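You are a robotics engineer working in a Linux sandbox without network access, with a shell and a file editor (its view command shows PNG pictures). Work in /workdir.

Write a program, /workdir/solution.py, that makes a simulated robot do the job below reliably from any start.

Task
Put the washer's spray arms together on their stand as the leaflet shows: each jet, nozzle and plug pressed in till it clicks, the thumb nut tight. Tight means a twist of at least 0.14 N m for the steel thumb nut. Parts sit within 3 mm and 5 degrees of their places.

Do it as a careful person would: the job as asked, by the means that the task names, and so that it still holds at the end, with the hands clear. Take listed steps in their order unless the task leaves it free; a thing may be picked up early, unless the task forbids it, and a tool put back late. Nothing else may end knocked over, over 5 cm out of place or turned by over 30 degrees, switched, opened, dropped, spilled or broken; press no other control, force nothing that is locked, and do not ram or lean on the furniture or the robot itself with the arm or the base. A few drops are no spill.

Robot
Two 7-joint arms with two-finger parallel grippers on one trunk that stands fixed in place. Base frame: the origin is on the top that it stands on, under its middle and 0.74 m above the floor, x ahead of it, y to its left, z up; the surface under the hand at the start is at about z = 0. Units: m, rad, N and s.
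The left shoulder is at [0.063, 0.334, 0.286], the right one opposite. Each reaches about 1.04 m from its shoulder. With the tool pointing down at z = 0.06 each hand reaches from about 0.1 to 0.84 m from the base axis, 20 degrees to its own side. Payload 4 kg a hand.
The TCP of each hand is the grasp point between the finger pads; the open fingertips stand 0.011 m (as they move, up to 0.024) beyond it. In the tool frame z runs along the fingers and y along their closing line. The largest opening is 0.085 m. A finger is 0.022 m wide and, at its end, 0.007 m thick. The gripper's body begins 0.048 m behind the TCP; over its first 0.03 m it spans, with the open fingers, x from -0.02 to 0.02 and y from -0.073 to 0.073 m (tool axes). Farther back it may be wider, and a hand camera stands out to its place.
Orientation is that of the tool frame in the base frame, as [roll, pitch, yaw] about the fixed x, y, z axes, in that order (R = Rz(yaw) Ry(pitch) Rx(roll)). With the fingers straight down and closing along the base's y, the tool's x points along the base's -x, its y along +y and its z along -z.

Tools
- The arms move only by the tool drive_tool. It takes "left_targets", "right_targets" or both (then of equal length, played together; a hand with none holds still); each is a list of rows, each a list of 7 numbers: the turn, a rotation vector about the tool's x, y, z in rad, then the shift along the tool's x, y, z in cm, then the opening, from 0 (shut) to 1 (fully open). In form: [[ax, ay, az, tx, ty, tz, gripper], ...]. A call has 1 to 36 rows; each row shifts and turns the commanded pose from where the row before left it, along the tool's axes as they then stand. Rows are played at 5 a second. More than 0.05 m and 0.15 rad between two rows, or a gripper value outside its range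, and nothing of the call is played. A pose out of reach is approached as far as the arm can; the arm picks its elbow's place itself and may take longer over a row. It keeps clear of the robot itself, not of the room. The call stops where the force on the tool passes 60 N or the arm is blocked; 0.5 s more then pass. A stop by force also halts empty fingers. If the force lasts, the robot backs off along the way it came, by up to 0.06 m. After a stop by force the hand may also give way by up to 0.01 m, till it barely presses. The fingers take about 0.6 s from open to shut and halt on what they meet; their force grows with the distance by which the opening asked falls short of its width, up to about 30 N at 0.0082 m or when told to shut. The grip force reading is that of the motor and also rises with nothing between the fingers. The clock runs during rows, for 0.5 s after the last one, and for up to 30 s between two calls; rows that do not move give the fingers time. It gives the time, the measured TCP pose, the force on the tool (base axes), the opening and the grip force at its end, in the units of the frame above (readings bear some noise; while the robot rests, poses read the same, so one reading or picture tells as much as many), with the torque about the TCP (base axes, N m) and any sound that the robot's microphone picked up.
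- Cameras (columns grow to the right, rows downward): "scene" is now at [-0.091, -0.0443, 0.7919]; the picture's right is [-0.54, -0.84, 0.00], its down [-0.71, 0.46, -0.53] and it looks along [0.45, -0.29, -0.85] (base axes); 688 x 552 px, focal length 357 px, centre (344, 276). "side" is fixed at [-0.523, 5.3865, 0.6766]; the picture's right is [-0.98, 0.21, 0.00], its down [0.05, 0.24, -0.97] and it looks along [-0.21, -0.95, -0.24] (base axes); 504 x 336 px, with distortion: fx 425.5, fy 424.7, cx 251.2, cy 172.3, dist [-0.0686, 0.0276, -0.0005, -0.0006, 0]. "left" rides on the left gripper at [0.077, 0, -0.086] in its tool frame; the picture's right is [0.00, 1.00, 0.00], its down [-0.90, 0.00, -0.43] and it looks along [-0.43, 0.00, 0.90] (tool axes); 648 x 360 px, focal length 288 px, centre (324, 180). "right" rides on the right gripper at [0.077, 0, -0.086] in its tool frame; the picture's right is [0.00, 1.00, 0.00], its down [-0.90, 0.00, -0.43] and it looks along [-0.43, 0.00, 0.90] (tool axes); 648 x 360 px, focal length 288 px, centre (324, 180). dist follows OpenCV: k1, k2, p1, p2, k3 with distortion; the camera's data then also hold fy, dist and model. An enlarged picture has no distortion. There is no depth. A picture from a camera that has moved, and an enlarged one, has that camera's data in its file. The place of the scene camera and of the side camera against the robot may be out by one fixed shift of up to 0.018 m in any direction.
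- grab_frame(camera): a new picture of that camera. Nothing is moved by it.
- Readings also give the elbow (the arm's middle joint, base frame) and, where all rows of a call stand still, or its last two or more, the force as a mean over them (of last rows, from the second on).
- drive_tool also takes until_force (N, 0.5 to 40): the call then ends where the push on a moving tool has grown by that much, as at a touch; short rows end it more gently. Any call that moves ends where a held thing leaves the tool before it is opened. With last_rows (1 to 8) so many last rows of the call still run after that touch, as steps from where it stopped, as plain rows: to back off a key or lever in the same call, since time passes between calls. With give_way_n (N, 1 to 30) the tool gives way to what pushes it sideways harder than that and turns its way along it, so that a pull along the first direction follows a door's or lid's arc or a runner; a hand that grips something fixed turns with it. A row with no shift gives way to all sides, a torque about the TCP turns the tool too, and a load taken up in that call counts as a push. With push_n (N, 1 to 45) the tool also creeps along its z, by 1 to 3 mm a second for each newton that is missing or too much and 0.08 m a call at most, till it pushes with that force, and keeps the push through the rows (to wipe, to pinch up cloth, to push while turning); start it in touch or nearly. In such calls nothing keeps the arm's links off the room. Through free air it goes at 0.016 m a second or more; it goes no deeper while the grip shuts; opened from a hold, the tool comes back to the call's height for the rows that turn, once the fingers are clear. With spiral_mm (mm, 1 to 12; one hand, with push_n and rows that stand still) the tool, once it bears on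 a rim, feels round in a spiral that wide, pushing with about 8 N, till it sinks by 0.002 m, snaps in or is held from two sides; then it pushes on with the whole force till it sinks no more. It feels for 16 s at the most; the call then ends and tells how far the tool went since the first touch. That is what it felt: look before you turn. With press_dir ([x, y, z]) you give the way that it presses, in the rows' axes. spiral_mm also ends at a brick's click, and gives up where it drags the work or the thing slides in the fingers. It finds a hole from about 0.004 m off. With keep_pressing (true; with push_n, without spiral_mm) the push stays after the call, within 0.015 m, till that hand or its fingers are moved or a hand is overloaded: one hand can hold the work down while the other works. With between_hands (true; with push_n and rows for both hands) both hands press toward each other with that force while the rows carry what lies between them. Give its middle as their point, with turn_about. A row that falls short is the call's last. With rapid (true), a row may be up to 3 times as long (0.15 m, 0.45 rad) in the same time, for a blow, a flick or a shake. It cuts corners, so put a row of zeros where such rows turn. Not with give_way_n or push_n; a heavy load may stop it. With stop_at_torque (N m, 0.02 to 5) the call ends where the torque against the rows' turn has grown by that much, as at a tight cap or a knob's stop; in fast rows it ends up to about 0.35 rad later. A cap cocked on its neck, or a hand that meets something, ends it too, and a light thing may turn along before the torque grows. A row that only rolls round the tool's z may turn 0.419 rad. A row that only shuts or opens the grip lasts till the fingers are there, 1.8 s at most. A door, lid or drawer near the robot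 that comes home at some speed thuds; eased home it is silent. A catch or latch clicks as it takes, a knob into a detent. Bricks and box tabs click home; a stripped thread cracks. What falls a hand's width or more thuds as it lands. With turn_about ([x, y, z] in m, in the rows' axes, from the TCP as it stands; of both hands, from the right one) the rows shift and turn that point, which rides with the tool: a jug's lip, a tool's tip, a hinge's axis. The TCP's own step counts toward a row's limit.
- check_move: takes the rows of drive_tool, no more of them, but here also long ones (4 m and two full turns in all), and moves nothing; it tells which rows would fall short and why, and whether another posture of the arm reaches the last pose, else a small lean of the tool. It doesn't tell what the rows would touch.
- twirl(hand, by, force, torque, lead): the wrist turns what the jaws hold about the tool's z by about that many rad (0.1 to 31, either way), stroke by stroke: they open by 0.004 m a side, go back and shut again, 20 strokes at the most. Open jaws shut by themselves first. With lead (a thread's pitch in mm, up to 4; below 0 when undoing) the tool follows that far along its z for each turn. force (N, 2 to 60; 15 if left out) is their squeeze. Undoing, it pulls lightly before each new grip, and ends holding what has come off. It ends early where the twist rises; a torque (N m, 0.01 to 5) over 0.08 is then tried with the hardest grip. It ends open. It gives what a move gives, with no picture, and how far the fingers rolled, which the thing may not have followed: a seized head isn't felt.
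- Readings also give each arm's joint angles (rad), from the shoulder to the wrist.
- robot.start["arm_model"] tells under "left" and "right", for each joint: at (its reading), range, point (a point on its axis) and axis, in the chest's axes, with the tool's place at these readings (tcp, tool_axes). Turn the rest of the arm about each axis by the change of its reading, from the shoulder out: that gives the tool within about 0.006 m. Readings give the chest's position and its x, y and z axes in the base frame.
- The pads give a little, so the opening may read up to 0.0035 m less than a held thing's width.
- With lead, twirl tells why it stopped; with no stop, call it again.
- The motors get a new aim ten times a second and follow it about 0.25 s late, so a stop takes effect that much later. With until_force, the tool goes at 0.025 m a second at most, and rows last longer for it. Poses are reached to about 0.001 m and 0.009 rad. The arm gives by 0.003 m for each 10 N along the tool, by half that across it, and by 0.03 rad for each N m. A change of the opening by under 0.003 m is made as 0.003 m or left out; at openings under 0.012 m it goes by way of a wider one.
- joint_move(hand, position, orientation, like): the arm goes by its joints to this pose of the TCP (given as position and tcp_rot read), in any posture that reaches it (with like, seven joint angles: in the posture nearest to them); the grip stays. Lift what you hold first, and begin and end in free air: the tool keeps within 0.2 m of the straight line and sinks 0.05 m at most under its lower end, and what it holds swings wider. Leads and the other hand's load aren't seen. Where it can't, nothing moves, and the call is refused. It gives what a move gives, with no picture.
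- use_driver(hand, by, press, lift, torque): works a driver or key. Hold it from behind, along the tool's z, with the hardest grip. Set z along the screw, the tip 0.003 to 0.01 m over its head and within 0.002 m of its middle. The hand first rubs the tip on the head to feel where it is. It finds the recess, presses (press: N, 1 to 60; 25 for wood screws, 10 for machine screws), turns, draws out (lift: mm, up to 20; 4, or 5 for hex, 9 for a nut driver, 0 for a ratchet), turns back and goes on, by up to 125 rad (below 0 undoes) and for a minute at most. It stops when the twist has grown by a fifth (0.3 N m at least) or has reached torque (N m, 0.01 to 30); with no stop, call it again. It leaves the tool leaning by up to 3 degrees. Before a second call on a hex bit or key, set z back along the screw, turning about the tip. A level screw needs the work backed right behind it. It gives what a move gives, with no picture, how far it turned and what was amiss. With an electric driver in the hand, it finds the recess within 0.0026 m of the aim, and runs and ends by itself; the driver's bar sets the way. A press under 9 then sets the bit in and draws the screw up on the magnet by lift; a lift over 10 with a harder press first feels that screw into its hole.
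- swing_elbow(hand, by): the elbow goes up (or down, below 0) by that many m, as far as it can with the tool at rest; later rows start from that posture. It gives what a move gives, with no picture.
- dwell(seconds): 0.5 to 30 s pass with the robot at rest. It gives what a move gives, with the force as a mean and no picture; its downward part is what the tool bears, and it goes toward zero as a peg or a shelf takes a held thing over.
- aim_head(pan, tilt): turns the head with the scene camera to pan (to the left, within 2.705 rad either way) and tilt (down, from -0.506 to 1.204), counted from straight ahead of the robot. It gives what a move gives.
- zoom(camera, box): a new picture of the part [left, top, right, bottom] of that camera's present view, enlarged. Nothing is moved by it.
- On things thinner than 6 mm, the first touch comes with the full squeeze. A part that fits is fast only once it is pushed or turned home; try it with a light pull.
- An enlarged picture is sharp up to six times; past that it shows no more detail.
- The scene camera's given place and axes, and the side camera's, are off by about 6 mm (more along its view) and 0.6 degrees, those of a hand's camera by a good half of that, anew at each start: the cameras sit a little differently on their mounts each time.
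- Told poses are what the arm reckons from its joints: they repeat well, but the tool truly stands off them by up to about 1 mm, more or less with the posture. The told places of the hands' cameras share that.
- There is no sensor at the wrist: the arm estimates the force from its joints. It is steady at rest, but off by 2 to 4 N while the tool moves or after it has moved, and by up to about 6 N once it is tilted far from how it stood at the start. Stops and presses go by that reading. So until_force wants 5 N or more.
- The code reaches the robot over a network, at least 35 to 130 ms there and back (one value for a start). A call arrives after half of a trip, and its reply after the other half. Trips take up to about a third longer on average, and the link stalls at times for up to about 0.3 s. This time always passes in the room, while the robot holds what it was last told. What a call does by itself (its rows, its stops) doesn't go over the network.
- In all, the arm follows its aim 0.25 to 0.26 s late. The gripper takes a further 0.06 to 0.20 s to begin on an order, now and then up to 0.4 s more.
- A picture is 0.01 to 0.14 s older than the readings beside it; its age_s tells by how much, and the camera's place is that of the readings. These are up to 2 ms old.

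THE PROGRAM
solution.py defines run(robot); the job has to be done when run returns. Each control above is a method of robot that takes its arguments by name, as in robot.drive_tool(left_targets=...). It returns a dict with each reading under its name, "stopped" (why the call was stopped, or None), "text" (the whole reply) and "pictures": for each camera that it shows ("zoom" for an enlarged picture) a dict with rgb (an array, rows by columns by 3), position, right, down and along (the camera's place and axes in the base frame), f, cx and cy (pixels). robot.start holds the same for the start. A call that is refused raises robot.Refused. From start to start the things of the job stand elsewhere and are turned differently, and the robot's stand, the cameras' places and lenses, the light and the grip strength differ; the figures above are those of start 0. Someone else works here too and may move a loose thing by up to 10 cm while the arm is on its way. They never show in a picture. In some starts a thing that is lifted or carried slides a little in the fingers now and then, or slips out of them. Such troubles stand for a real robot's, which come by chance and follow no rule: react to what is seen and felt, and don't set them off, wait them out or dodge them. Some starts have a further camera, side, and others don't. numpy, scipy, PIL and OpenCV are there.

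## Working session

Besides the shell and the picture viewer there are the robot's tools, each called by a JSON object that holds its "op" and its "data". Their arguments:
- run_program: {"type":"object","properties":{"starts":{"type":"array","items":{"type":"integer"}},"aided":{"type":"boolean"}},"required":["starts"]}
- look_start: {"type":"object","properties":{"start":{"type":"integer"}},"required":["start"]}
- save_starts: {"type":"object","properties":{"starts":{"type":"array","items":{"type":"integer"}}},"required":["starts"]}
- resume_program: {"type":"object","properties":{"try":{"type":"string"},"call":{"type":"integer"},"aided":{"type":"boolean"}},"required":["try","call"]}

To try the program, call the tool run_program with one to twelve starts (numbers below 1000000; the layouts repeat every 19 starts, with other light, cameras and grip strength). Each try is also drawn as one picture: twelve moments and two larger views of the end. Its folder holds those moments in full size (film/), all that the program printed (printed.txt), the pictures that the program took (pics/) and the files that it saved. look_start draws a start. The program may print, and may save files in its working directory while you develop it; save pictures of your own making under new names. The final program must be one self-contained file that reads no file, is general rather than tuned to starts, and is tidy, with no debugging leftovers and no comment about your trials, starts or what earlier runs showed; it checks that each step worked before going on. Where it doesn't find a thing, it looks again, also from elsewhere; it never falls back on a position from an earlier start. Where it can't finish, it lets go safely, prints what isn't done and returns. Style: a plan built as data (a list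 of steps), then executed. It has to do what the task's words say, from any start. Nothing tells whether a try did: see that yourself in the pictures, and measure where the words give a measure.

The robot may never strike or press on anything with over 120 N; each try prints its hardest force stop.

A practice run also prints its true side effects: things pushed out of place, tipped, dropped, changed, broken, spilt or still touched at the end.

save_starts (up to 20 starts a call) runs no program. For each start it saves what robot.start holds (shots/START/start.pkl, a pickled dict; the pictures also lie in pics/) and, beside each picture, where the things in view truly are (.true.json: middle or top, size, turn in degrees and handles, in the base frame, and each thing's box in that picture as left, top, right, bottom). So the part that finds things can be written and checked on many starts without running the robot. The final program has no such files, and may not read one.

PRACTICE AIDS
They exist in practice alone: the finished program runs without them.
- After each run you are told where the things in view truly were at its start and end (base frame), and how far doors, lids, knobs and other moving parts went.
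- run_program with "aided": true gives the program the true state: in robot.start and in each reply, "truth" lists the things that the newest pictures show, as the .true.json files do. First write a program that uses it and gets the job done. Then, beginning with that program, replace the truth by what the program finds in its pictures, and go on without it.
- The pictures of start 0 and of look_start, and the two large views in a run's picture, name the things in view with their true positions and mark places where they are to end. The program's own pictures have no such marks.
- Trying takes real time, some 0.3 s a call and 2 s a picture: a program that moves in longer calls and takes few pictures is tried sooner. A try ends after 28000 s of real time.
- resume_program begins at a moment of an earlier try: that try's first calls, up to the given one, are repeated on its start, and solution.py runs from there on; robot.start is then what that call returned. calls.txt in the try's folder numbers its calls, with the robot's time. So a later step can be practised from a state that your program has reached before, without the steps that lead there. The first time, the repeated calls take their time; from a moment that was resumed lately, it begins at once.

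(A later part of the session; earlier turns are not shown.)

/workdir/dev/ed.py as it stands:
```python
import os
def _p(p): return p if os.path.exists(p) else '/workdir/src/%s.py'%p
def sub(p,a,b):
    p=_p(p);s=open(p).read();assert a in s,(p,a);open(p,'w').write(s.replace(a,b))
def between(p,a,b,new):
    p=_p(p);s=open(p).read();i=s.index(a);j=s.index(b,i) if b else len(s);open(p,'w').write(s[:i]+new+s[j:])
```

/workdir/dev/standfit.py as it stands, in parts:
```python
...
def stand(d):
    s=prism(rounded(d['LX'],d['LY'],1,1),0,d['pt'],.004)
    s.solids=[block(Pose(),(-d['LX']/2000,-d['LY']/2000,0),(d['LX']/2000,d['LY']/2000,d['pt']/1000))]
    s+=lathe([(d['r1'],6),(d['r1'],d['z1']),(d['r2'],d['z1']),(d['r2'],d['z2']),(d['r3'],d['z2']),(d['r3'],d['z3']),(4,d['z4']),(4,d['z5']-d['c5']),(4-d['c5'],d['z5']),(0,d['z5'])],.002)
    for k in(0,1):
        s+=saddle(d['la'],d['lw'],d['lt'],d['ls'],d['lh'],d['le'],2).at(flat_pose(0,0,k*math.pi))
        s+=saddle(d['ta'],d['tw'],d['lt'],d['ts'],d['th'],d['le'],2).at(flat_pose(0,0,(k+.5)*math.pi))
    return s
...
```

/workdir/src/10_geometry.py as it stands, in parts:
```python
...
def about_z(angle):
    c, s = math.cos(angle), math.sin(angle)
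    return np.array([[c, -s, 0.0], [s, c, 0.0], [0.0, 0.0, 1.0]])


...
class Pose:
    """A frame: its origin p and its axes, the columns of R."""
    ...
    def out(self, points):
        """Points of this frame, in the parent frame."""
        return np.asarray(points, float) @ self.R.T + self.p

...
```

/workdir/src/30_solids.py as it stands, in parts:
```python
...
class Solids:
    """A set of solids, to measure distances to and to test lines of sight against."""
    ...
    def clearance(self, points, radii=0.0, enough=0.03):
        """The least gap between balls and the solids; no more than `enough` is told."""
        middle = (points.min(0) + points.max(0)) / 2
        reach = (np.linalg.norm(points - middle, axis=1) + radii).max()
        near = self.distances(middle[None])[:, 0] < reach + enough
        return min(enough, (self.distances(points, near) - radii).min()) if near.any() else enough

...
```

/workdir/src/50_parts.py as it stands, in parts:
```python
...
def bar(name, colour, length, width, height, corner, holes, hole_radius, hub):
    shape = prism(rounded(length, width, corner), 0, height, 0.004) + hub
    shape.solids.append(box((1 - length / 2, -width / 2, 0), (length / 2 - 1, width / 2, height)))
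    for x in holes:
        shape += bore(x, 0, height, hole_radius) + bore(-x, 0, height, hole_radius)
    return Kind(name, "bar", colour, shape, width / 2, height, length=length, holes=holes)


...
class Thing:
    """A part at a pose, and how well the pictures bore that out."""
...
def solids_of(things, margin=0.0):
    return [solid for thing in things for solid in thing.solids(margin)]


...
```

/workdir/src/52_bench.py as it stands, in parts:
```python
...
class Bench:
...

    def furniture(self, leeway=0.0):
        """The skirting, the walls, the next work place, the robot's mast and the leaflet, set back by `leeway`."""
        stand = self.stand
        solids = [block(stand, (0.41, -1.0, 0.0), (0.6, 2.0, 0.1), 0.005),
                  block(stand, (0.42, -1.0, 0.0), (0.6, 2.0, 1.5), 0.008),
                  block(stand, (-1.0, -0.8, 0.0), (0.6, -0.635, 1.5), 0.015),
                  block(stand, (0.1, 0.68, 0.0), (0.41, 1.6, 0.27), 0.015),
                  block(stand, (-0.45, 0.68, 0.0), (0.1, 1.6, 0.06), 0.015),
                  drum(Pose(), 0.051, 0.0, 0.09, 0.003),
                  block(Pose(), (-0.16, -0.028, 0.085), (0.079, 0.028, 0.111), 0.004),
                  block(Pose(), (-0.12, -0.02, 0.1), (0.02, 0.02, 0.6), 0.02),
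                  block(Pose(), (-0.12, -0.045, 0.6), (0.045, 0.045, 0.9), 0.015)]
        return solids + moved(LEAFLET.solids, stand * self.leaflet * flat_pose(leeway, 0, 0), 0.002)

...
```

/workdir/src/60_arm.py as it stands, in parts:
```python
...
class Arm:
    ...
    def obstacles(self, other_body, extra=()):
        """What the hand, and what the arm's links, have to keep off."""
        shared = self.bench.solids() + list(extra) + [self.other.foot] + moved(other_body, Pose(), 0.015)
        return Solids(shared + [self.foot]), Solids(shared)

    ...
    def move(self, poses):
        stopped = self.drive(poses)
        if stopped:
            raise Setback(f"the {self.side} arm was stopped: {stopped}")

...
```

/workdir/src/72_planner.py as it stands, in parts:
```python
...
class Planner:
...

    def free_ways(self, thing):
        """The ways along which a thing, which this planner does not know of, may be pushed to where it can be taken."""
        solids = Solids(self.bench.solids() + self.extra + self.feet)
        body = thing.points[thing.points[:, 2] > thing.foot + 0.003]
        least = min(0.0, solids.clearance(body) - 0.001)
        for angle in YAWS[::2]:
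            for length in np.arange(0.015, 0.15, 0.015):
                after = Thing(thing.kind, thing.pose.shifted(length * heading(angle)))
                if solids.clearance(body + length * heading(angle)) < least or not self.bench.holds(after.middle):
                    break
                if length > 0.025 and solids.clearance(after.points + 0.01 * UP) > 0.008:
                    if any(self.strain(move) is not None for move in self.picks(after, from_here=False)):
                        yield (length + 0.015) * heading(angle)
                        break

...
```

```bash
cd /workdir && sed -n 215,288p src/60_arm.py; sed -n 75,139p src/40_robot_model.py | grep -n "def posture" -A26; python3 - <<'P'
exec(open('dev/ed.py').read())
sub('52_bench','''    def furniture(self, leeway''','''    def about_spindle(self, angle):
        return Pose(self.stand.p, about_z(angle)) * Pose(-self.stand.p)

    def turn_fitted(self, angle):
        self.fitted = [Thing(thing.kind, self.about_spindle(angle) * thing.pose) for thing in self.fitted]

    def furniture(self, leeway''')
sub('72_planner','''    def free_ways(self, thing):''','''    def swinging(self, bar, angle):
        """The best move that takes the fitted wash arm in such a way that it can be turned about the spindle."""
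        bench, about = copy.copy(self.bench), self.bench.about_spindle(angle)
        bench.turn_fitted(angle)
        others = Solids(self.bench.furniture() + solids_of(bench.loose) + self.feet)
        if others.clearance(about.out(bar.points)) < 0.003:
            return None
        turned = Solids(solids_of(bench.fitted))

        def strain(move):
            end = move._replace(pose=about * move.pose, hover=about * move.hover)
            for_hand, for_links = self.obstacles[move.arm]
            still = Solids([solid for solid in for_hand.members if solid not in moving] + turned.members)
            return None

        return None

    def free_ways(self, thing):''') if False else None
P
grep -n "class Solids" -A22 src/30_solids.py | head -40
```

```text
                    and self.ease(out, router.for_links) > 0.03)

        outs = [start.shifted(length * heading(angle)) for length in (0.015, 0.03, 0.05) for angle in YAWS[::2]]
        out = next((out for margin in (0.004, -0.001) for out in [start] + outs if is_free(out, margin)), start)
        if out is not start:
            self.move([start] + straight(start, out, 0.008))
        self.slide(self.pose.shifted(way), 0.015)

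    def swing(self, way):
        """Go by the joints from stop to stop, in shorter legs where one is refused. Tells whether the tool arrived."""
        stops = way[::-1]
        while stops:
            pose, joints = stops.pop()
            try:
                reply = self.call("joint_move", hand=self.side, position=pose.p.tolist(), like=joints.tolist(),
                                  orientation=Rotation.from_matrix(pose.R).as_euler("xyz").tolist())
            except Refusal:
                if np.abs(joints - self.joints).max() < 0.6:
                    return False
                halfway = (joints + self.joints) / 2
                stops += [(pose, joints), (self.chain.forward(halfway)[0], halfway)]
                continue
            self.pose = pose
            if reply["stopped"]:
                self.resume()
                raise Setback(f"the {self.side} arm was stopped: {reply['stopped']}")
        return True

    def route(self, router, goal):
        """Go to a goal straight or by the joints. Tells whether there was a way."""
        if router.is_straight(self.joints, self.pose, goal):
            self.slide(goal)
            return True
        start, ways = self.pose, itertools.islice(router.ways(self.joints, self.pose, goal), 4)
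        return any(self.pose is start and self.swing(way) for way in ways)

    def travel(self, goal, opening=None, extra=()):
        """Go to a goal by a safe way, with the fingers at `opening`. False if there is no such way."""
        if opening is not None and self.opening > opening:
            self.set_grip(opening)
        router, steps_left = self.router(extra), 4
        while not self.route(router, goal):
            step = router.step_back(self.joints, self.pose) if steps_left else None
            if step is None:
                return False
            self.slide(step)
            steps_left -= 1
        if opening is not None and self.grip < opening:
            self.set_grip(opening)
        return True

    def can_slide(self, goal):
        reply = self.call("check_move", **{f"{self.side}_targets": self.rows(straight(self.pose, goal))})
        return "fall short" not in reply["text"]

    def take_bench(self, bench):
        """Note the bench, and choose a home: a high pose beside the work, as far out as the walls allow."""
        self.bench, shoulder, furniture = bench, self.chain.shoulder, Solids(bench.furniture())
        for bearing in math.copysign(1, shoulder[1]) * np.linspace(1.3, -0.2, 7):
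            self.home = Pose(shoulder + 0.29 * heading(bearing), tool_axes(bearing)).at_height(0.39)
            if hand_gap(self.home, WIDEST, furniture) > 0.025:
                break

    @property
    def is_parked(self):
        return self.post is not None or self.pose.is_near(self.home, 0.02, 0.2)

    def park(self):
        return self.is_parked or self.travel(self.home)

    def take_turn(self):
        """Have the other arm make room."""
        if not (self.other.park() or (self.park() and self.other.park())):
            raise Setback(f"the {self.other.side} arm finds no way out of the work")
13:    def posture(self, pose):
14-        """The joints that give a pose with the elbow as high as it goes; None if the pose is out of reach."""
15-        x, y, z = pose.p - self.hand * pose.R[:, 2] - self.shoulder
16-        cosine = (x * x + y * y + z * z - self.upper ** 2 - self.fore ** 2) / (2 * self.upper * self.fore)
17-        if abs(cosine) >= 1:
18-            return None
19-        bend, bearing = math.acos(cosine), math.atan2(y, x)
20-        pitch = (math.atan2(math.hypot(x, y), z)
21-                 - math.atan2(self.fore * math.sin(bend), self.upper + self.fore * cosine))
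22-        wrist = (about_z(bearing) @ about_y(pitch + bend)).T @ pose.R * (-1, -1, 1)
23-        twist, roll = math.atan2(wrist[1, 2], wrist[0, 2]), math.atan2(wrist[2, 1], -wrist[2, 0])
24-        wrist_bend = math.atan2(math.hypot(wrist[0, 2], wrist[1, 2]), wrist[2, 2])
25-        return np.array([self.sense * bearing, pitch, 0.0, bend, -self.sense * twist, wrist_bend, -self.sense * roll])
26-
27-    def slack(self, joints):
28-        """How far a posture is from the joints' ends, from a stretched elbow or wrist and from having the wrist
29-        over or behind the shoulder, in rad."""
30-        if joints is None:
31-            return -1.0
32-        outreach = self.upper * math.sin(joints[1]) + self.fore * math.sin(joints[1] + joints[3])
33-        return min(*(self.limits[:, 1] - np.abs(joints)), joints[3] - 0.25, joints[5] - 0.3,
34-                   5 * (outreach - 0.14), 2.2 - abs(joints[0]))
35-
36-    def give(self, joints, point):
37-        """How far a point of the tool yields to a force, as a matrix in m for each N."""
38-        tool = self.forward(joints)[0]
39-        levers = 1000 * np.array([self.forward(joints + step)[0].out(point) - tool.out(point)
56:class Solids:
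57-    """A set of solids, to measure distances to and to test lines of sight against."""
58-
59-    def __init__(self, solids):
60-        self.members = list(solids)
61-        self.origins = np.array([s.pose.p for s in solids]).reshape(-1, 3)
62-        self.axes = np.array([s.pose.R for s in solids]).reshape(-1, 3, 3)
63-        self.halves = np.array([s.half for s in solids]).reshape(-1, 3)
64-        self.is_round = np.array([s.is_round for s in solids], bool)
65-        self.margins = np.array([s.margin for s in solids])
66-
67-    def distances(self, points, which=slice(None)):
68-        """Solids by points: the distance between them, less the solid's margin."""
69-        local = (points[None] - self.origins[which, None]) @ self.axes[which]
70-        over = np.abs(local) - self.halves[which, None]
71-        is_round = self.is_round[which]
72-        radial = np.hypot(local[is_round, :, 0], local[is_round, :, 1]) - self.halves[which][is_round, :1]
73-        over[is_round, :, 0], over[is_round, :, 1] = radial, -1.0
74-        outside = np.maximum(over, 0.0)
75-        depth = np.minimum(np.maximum(np.maximum(over[..., 0], over[..., 1]), over[..., 2]), 0.0)
76-        return np.sqrt(np.einsum("ijk,ijk->ij", outside, outside)) + depth - self.margins[which, None]
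77-
78-    def clearance(self, points, radii=0.0, enough=0.03):
```

```bash
cd /workdir; diff -r src backup/src_058; cat src/72_planner.py
```

```text
diff -r src/52_bench.py backup/src_058/52_bench.py
26,31d25
<     def about_spindle(self, angle):
<         return Pose(self.stand.p, about_z(angle)) * Pose(-self.stand.p)
< 
<     def turn_fitted(self, angle):
<         self.fitted = [Thing(thing.kind, self.about_spindle(angle) * thing.pose) for thing in self.fitted]
< 
# ---------------------------------------------------------------- choosing arms, grasps and poses

HOVER_GAP, BRUSH = 0.008, 0.002
DROP = 0.012  # how high over the table a part may be let go
SWEEP_LEANS = (0.0, 0.15, -0.15, 0.4, -0.4, 0.6, -0.6, -0.72, 0.8, 1.0, 1.15)
ROUNDABOUT = 20.0  # the cost of a berth from which a part has to be moved once more

# The tool goes straight from `hover` to `pose` with the fingers at `opening`; from the hover its camera sees `watch`.
# It then takes the thing by a grasp, or else sweeps it along a way. The other hand has to bear on the point `brace`.
Move = namedtuple("Move", "cost arm pose hover opening watch thing grasp way brace", defaults=((), *[None] * 4))


def seat_hover(seat):
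    """How high over its seat a part is held to be lined up."""
    return seat.kind.stem + HOVER_GAP if seat.kind.form == "peg" else SPINDLE_TOP + 0.02 - seat.pose.p[2]


def laid_out(kind, spot):
    """The ways in which a part may be laid down at a spot."""
    if kind.form == "peg":
        return [Thing(kind, resting(kind, spot, heading(angle), 0.0)) for angle in YAWS[::2]]
    if kind.form == "bar":
        return [Thing(kind, flat_pose(*spot[:2], angle)) for angle in YAWS[::2]]
    return [Thing(kind, resting(kind, spot, axis, 0.0)) for axis in ((UP, -UP) if kind is NUT else (UP,))]


def tipped(held, width):
    """A thin ring that is held on edge, or a nut that is held upside down, is let go part way tipped over, and falls
    flat by itself. Gives the part as it will lie then, in the tool's frame."""
    if held.kind in (RING, BUSH) and abs(held.axis[0]) > 0.9:
        return swivelled(held, width, math.copysign(0.8, held.axis[0]))
    if held.kind is NUT and held.axis[2] > 0:
        fallen = swivelled(held, width, math.copysign(1.15, held.axis[0]))
        return Thing(NUT, fallen.pose.shifted(-0.008 * fallen.axis))
    return held


def held_by(move):
    """The thing that a move takes, in the tool's frame; a plain ring's upper end is the one toward the hand."""
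    kind, pose = move.thing.kind, move.pose.inverse() * move.grasp.lie
    is_upside_down = kind in (RING, SLEEVE, BUSH) and pose.R[2, 2] > 0
    return Thing(kind, pose * Pose((0.0, 0.0, kind.height), about_y(math.pi)) if is_upside_down else pose)


def manner(move):
    """A key that is the same for all moves after which an arm holds a part alike."""
    held = held_by(move)
    return move.arm, *np.round(20 * held.axis), *np.round(500 * held.pose.p)


class Planner:
    """Ranks the moves that are possible on the bench as it is known now, with the other arm at home or on post."""

    def __init__(self, bench, arms, shunned, extra=()):
        self.bench, self.shunned, self.extra = bench, shunned, list(extra)
        self.arms = [arm for arm in arms if arm.is_calibrated and arm.post is None]
        self.feet = [arm.foot for arm in arms]
        self.obstacles = {arm: arm.obstacles(arm.other.resting_body(), extra) for arm in arms}
        self.seat_costs = {}

    def journey(self, arm, pose):
        distance, angle = arm.pose.apart(pose)
        return 0.6 * min(distance, 0.3) + 0.25 * min(angle, 0.6) + 0.05 * angle + 0.4 * (not arm.other.is_parked)

    def strain(self, move, obstacles=None):
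        """What a move costs by its nearness to things and to the joints' ends; None if it cannot be made."""
        arm, (for_hand, for_links) = move.arm, obstacles or self.obstacles[move.arm]
        ease = arm.ease(move.pose, for_links)
        if ease < 0.06 or hand_gap(move.pose, move.opening, for_hand) < 0.0003:
            return None
        ease, gap = min(ease, arm.ease(move.hover, for_links)), 0.005
        if ease < 0.06 or len(move.watch) and for_hand.hide(move.hover.out(arm.mount.p), move.watch).any():
            return None
        lifted = move.pose.shifted(0.005 * unit(move.hover.p - move.pose.p))
        for pose in [lifted] + straight(lifted, move.hover, 0.012):
            gap = min(gap, hand_gap(pose, move.opening, for_hand))
            if gap < 0.0003:
                return None
        failures = sum(one.arm is arm and one.pose.is_near(move.pose, 0.02, 0.1) for one in self.shunned)
        return 3 * max(0.0, 0.4 - ease) + 200 * (0.005 - gap) + 1.5 * failures if failures < 3 else None

    def ranked(self, moves, strain=None):
        """The possible ones of the moves, the cheapest first; each is examined only when it may be next."""
        waiting = []
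        for number, move in enumerate(sorted(moves, key=lambda move: move.cost)):
            while waiting and waiting[0][0] <= move.cost:
                yield heapq.heappop(waiting)[-1]
            extra = (strain or self.strain)(move)
            if extra is not None:
                heapq.heappush(waiting, (move.cost + extra, number, move._replace(cost=move.cost + extra)))
        yield from (entry[-1] for entry in sorted(waiting))

    def best(self, moves, strain=None):
        return next((move for move in self.ranked(moves, strain)
                     if move.brace is None or move.arm.other.post or any(self.bracings(move))), None)

    # fitting

    def brace(self, seat):
        """Where the light rinse arm has to be held down, if a push on the seat would tip it over its saddle."""
        outward, saddle = (seat.pose.p - self.bench.stand.p) * LEVEL, SADDLES[1][0] / 1000
        if seat.kind is NOZZLE and np.linalg.norm(outward) > saddle:
            return seat.pose.p - outward - saddle * unit(outward)
        return None

    def seatings(self, arm, held, width, seat, from_here=True):
        """Moves that bring a held part to its seat. A peg that is already in the hand may go in a little aslant."""
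        kind, tool, tip = seat.kind, held.pose.inverse(), Pose(-seat.kind.stem * UP)
        if held.axis[2] > (-0.98 if kind is NUT else -0.5):
            return
        turns = (0.0, math.pi) if kind.form == "bar" else YAWS - yaw_and_lean(tool)[0] - seat.pose.yaw
        slants = (0.0, 0.07, -0.07) if kind.form == "peg" and from_here else (0.0,)
        watch = seat.pose.out([0.004 * heading(a) + 0.0015 * UP for a in YAWS[::6]]) if kind.form == "peg" else ()
        for angle, slant in itertools.product(turns, slants):
            goal = seat.pose * flat_pose(0, 0, angle) * tip * Pose(R=turn(slant * tool.R[:, 1])) * tip.inverse()
            pose, short = placing(held, width, goal.raised(0.25 * kind.stem), seat.pose.p[2])
            if short < (0.75 * kind.stem - 0.003 if kind.form == "peg" else 0.004):
                hover = (goal * tool).raised(seat_hover(seat))
                cost = self.journey(arm, hover) + 30 * abs(slant) if from_here else 0.0
                yield Move(cost, arm, pose, hover, width + 0.007, watch, brace=self.brace(seat))

    def seat_cost(self, move, seat):
        """What it costs to fit a part that was taken by this move; None if that cannot be done."""
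        key = manner(move)
        if key not in self.seat_costs:
            best = self.best(self.seatings(move.arm, held_by(move), move.grasp.width, seat, from_here=False))
            self.seat_costs[key] = best and best.cost
        return self.seat_costs[key]

    def touches(self, arms, point):
        """Moves that set the shut fingers just over a point."""
        for arm, yaw, lean in itertools.product(arms, YAWS, (0.0, 0.35, -0.35, 0.7, -0.7)):
            axes = tool_axes(yaw, lean)
            tip = (-np.sign(lean) * (PAD_HALF_WIDTH - 0.001), 0.0, fingertip(0.0))
            pose = Pose(point + 0.002 * UP - axes @ tip, axes)
            hover = pose.raised(0.024)
            yield Move(self.journey(arm, hover) + 1.5 * abs(lean), arm, pose, hover, 0.0)

    def presses(self, peg, seat):
        """Moves that set the shut fingers on the head of a peg that stands in its hole."""
        top = peg.pose.out((0.0, 0.0, peg.kind.height))
        touches = self.touches(self.arms, top)
        return [move._replace(watch=[top + 0.002 * UP], brace=self.brace(seat)) for move in touches]

    def bracings(self, move):
        """The moves by which the other hand can bear on the work during a move, the cheapest first."""
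        worker = [solid for pose in (move.hover, move.pose) for solid in move.arm.body(pose, move.opening)]
        obstacles = move.arm.other.obstacles(moved(worker, Pose(), 0.015), self.extra)
        return self.ranked(self.touches([move.arm.other], move.brace), lambda touch: self.strain(touch, obstacles))

    def turnings(self, seat):
        """Moves that set the open fingers round the nut."""
        width = 2 * seat.kind.radius
        for arm, yaw in itertools.product(self.arms, YAWS):
            pose = Pose(seat.pose.p, tool_axes(yaw)).raised(0.004 + fingertip(width))
            yield Move(self.journey(arm, pose), arm, pose, pose.raised(0.036), width + 0.014)

    def viewings(self, seat):
        """Moves from which a camera shows a seat on the spindle."""
        for arm, yaw, lean in itertools.product(self.arms, YAWS, (-0.2, -0.4)):
            pose = Pose(seat.pose.p, tool_axes(yaw, lean)).at_height(SPINDLE_TOP + 0.04)
            watch = [seat.middle + (seat.kind.radius + 0.003) * heading(yaw)]
            yield Move(self.journey(arm, pose), arm, pose, pose, arm.opening, watch)

    # taking and laying down

    def picks(self, thing, source=all_grasps, from_here=True):
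        """Moves that take a thing by the grasps of a source."""
        watch = [(*thing.middle[:2], thing.points[:, 2].max() + 0.001)]
        rise, gaps = 0.09 if thing.kind.form == "bar" else 0.035, ((0.0, 0.012), (0.3, 0.007))
        for grasp in source(thing, self.bench.footing(thing)):
            hovers = [(0.0, grasp.pose.raised(rise))]
            if grasp.pose.R[2, 2] > -0.95:
                hovers.append((0.3, grasp.pose.shifted(-(rise + 0.01) * grasp.pose.R[:, 2])))
            for arm, (slanted, hover), (narrow, gap) in itertools.product(self.arms, hovers, gaps):
                cost = grasp.cost + slanted + narrow + (self.journey(arm, hover) if from_here else 0.0)
                yield Move(cost, arm, grasp.pose, hover, grasp.width + gap, watch, thing, grasp)

    def direct_pick(self, things, seat, from_here=True):
        """The best move that takes one of the things in such a way that it can be fitted at once."""
        def strain(move):
            costs = [self.seat_cost(move, seat)]
            costs += [self.strain(move)] if costs[0] is not None else []
            return None if None in costs else sum(costs)

        return self.best([move for thing in things for move in self.picks(thing, fitting_grasps, from_here)], strain)

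    def berths(self, seat, origin):
        """Free places on the table, each with the cost of going by it, where a part lies well to be fitted."""
        bench, kind, goal = self.bench, seat.kind, seat.pose.p
        solids = Solids(bench.solids() + self.extra + self.feet)
        spots = bench.stand.out(Chart(WORK_AREA[0] + 0.1, WORK_AREA[1] - 0.1, 0.04).points(0.0).reshape(-1, 3))
        spots = spots[solids.distances(spots).min(0) > 0.045]
        detours = np.linalg.norm(spots - origin, axis=1) + 1.3 * np.linalg.norm(spots - goal, axis=1)
        found = []
        for index in np.argsort(detours):
            for thing in laid_out(kind, spots[index]):
                if solids.clearance(thing.points) > 0.025 and bench.holds(thing.points, 0.05).all():
                    pick = self.direct_pick([thing], seat, from_here=False)
                    found.append(((pick.cost if pick else ROUNDABOUT) + 2 * detours[index], thing))
            if sum(cost < ROUNDABOUT for cost, _ in found) > (25 if kind.form == "washer" else 90):
                break
        return found

    def shut_in(self, kind):
        """The loose parts of a kind that lie too close to the extra solids to be taken with ease."""
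        near = [thing for thing in self.bench.of_kind(kind) if Solids(self.extra).clearance(thing.points, 0, 0.1) < 0.1]
        picks = [self.best(self.picks(thing, from_here=False)) for thing in near]
        return [thing for thing, pick in zip(near, picks) if pick is None or pick.cost > 0.8]

    def layings(self, arm, held, width, berths, start, drop=DROP):
        """Moves that lay a held part down at one of the berths, letting go no more than `drop` over it."""
        fallen, turns = tipped(held, width), YAWS[::3] if held.kind.form == "washer" else [0.0]
        for cost, berth in berths:
            goals = rolled(held, berth.pose) if berth.is_lying else [berth.pose * flat_pose(0, 0, a) for a in turns]
            for goal in goals:
                pose, short = placing(fallen if berth.axis[2] > 0.9 else held, width, goal.raised(0.0003), 0.0)
                if short < drop:
                    yield Move(cost + 0.15 * start.apart(pose)[1] + 600 * short, arm, pose, pose.raised(0.03),
                               width + 0.01, (), Thing(held.kind, goal))

    def shifting_pick(self, things, berths, source=all_grasps):
        """The best move that takes one of the things in such a way that it can be laid down at a berth; where that
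        can be, right down and at a berth from which it can be fitted."""
        ranked = self.ranked(move for thing in things for move in self.picks(thing, source))
        handy = [berth for berth in berths if berth[0] < ROUNDABOUT]
        for moves, usable, drop in zip(itertools.tee(ranked, 3), (handy, handy, berths), (0.003, DROP, DROP)):
            tried = set()
            for move in moves:
                if manner(move) not in tried:
                    if self.best(self.layings(move.arm, held_by(move), move.grasp.width, usable, move.pose, drop)):
                        return move
                    tried.add(manner(move))
        return None

    def free_ways(self, thing):
        """The ways along which a thing, which this planner does not know of, may be pushed to where it can be taken."""
        solids = Solids(self.bench.solids() + self.extra + self.feet)
        body = thing.points[thing.points[:, 2] > thing.foot + 0.003]
        least = min(0.0, solids.clearance(body) - 0.001)
        for angle in YAWS[::2]:
            for length in np.arange(0.015, 0.15, 0.015):
                after = Thing(thing.kind, thing.pose.shifted(length * heading(angle)))
                if solids.clearance(body + length * heading(angle)) < least or not self.bench.holds(after.middle):
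                    break
                if length > 0.025 and solids.clearance(after.points + 0.01 * UP) > 0.008:
                    if any(self.strain(move) is not None for move in self.picks(after, from_here=False)):
                        yield (length + 0.015) * heading(angle)
                        break

    def sweeps(self, thing, ways):
        """Moves that set the shut fingers behind a thing, to push it along one of the ways; best with a flat side,
        and along or across a thing that can roll."""
        level, top, fingers = self.bench.level_under(thing), thing.points[:, 2].max(), hand_balls(0)[0][0]
        middle = (thing.points.min(0) + thing.points.max(0)) / 2
        for yaw, lean in itertools.product(YAWS, SWEEP_LEANS):
            over = pinch(middle, level + 0.002, yaw, lean, 0.0)
            tips = over.out(fingers)
            tips = tips[tips[:, 2] < top + 0.002]
            for way, aside in itertools.product(ways, (0.0, 0.007, -0.007)):
                along, across = unit(way), cross(UP, unit(way))
                foremost = tips[tips @ along > (tips @ along).max() - 0.003].mean(0)
                pose = over.shifted(((thing.points @ along).min() - (tips @ along).max() - 0.004) * along
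                                    + ((middle - foremost) @ across + aside) * across)
                skew = abs(math.sin(2 * (yaw - math.atan2(way[1], way[0]))))
                veer = abs(2 * (thing.axis @ along) * (thing.axis @ across))
                cost = 20 * np.linalg.norm(way) + abs(lean) + 50 * abs(aside) + 2 * skew + 4 * veer
                hovers = pose.raised(0.035), pose.shifted(-0.045 * pose.R[:, 2])
                for arm, hover in itertools.product(self.arms, hovers):
                    yield Move(cost + self.journey(arm, hover), arm, pose, hover, 0.0, [(*middle[:2], top + 0.001)],
                               thing, way=way)

    def freeing_sweep(self, thing):
        """The best move that pushes a thing which no grasp reaches to where one does."""
        with self.bench.without(thing):
            others = Planner(self.bench, self.arms, self.shunned, self.extra)
            ways = list(others.free_ways(thing))

        def strain(move):
            end, (for_hand, for_links) = move.pose.shifted(move.way), others.obstacles[move.arm]
            is_free = all(hand_gap(pose, 0.0, for_hand) > 0.0005 for pose in straight(move.pose, end, 0.008))
            return self.strain(move) if is_free and move.arm.ease(end, for_links) > 0.06 else None

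        return self.best(self.sweeps(thing, ways), strain)

    def brushing(self):
        """A planner that lets the hand brush what stands round a thing."""
        planner = copy.copy(self)
        planner.obstacles = {
            arm: (Solids([solid._replace(margin=solid.margin / 2 - BRUSH) for solid in for_hand.members]), for_links)
            for arm, (for_hand, for_links) in self.obstacles.items()}
        return planner

    def way_out(self, things, berths):
        """The best move that gets one of the things out of a tight spot: a pick, or else a sweep."""
        small = [thing for thing in things if thing.kind.form != "bar"]
        return (self.shifting_pick(things, berths) or self.shifting_pick(small, berths, tight_grasps)
                or self.brushing().shifting_pick(small, berths, tight_grasps)
                or next(filter(None, map(self.freeing_sweep, small)), None))
```

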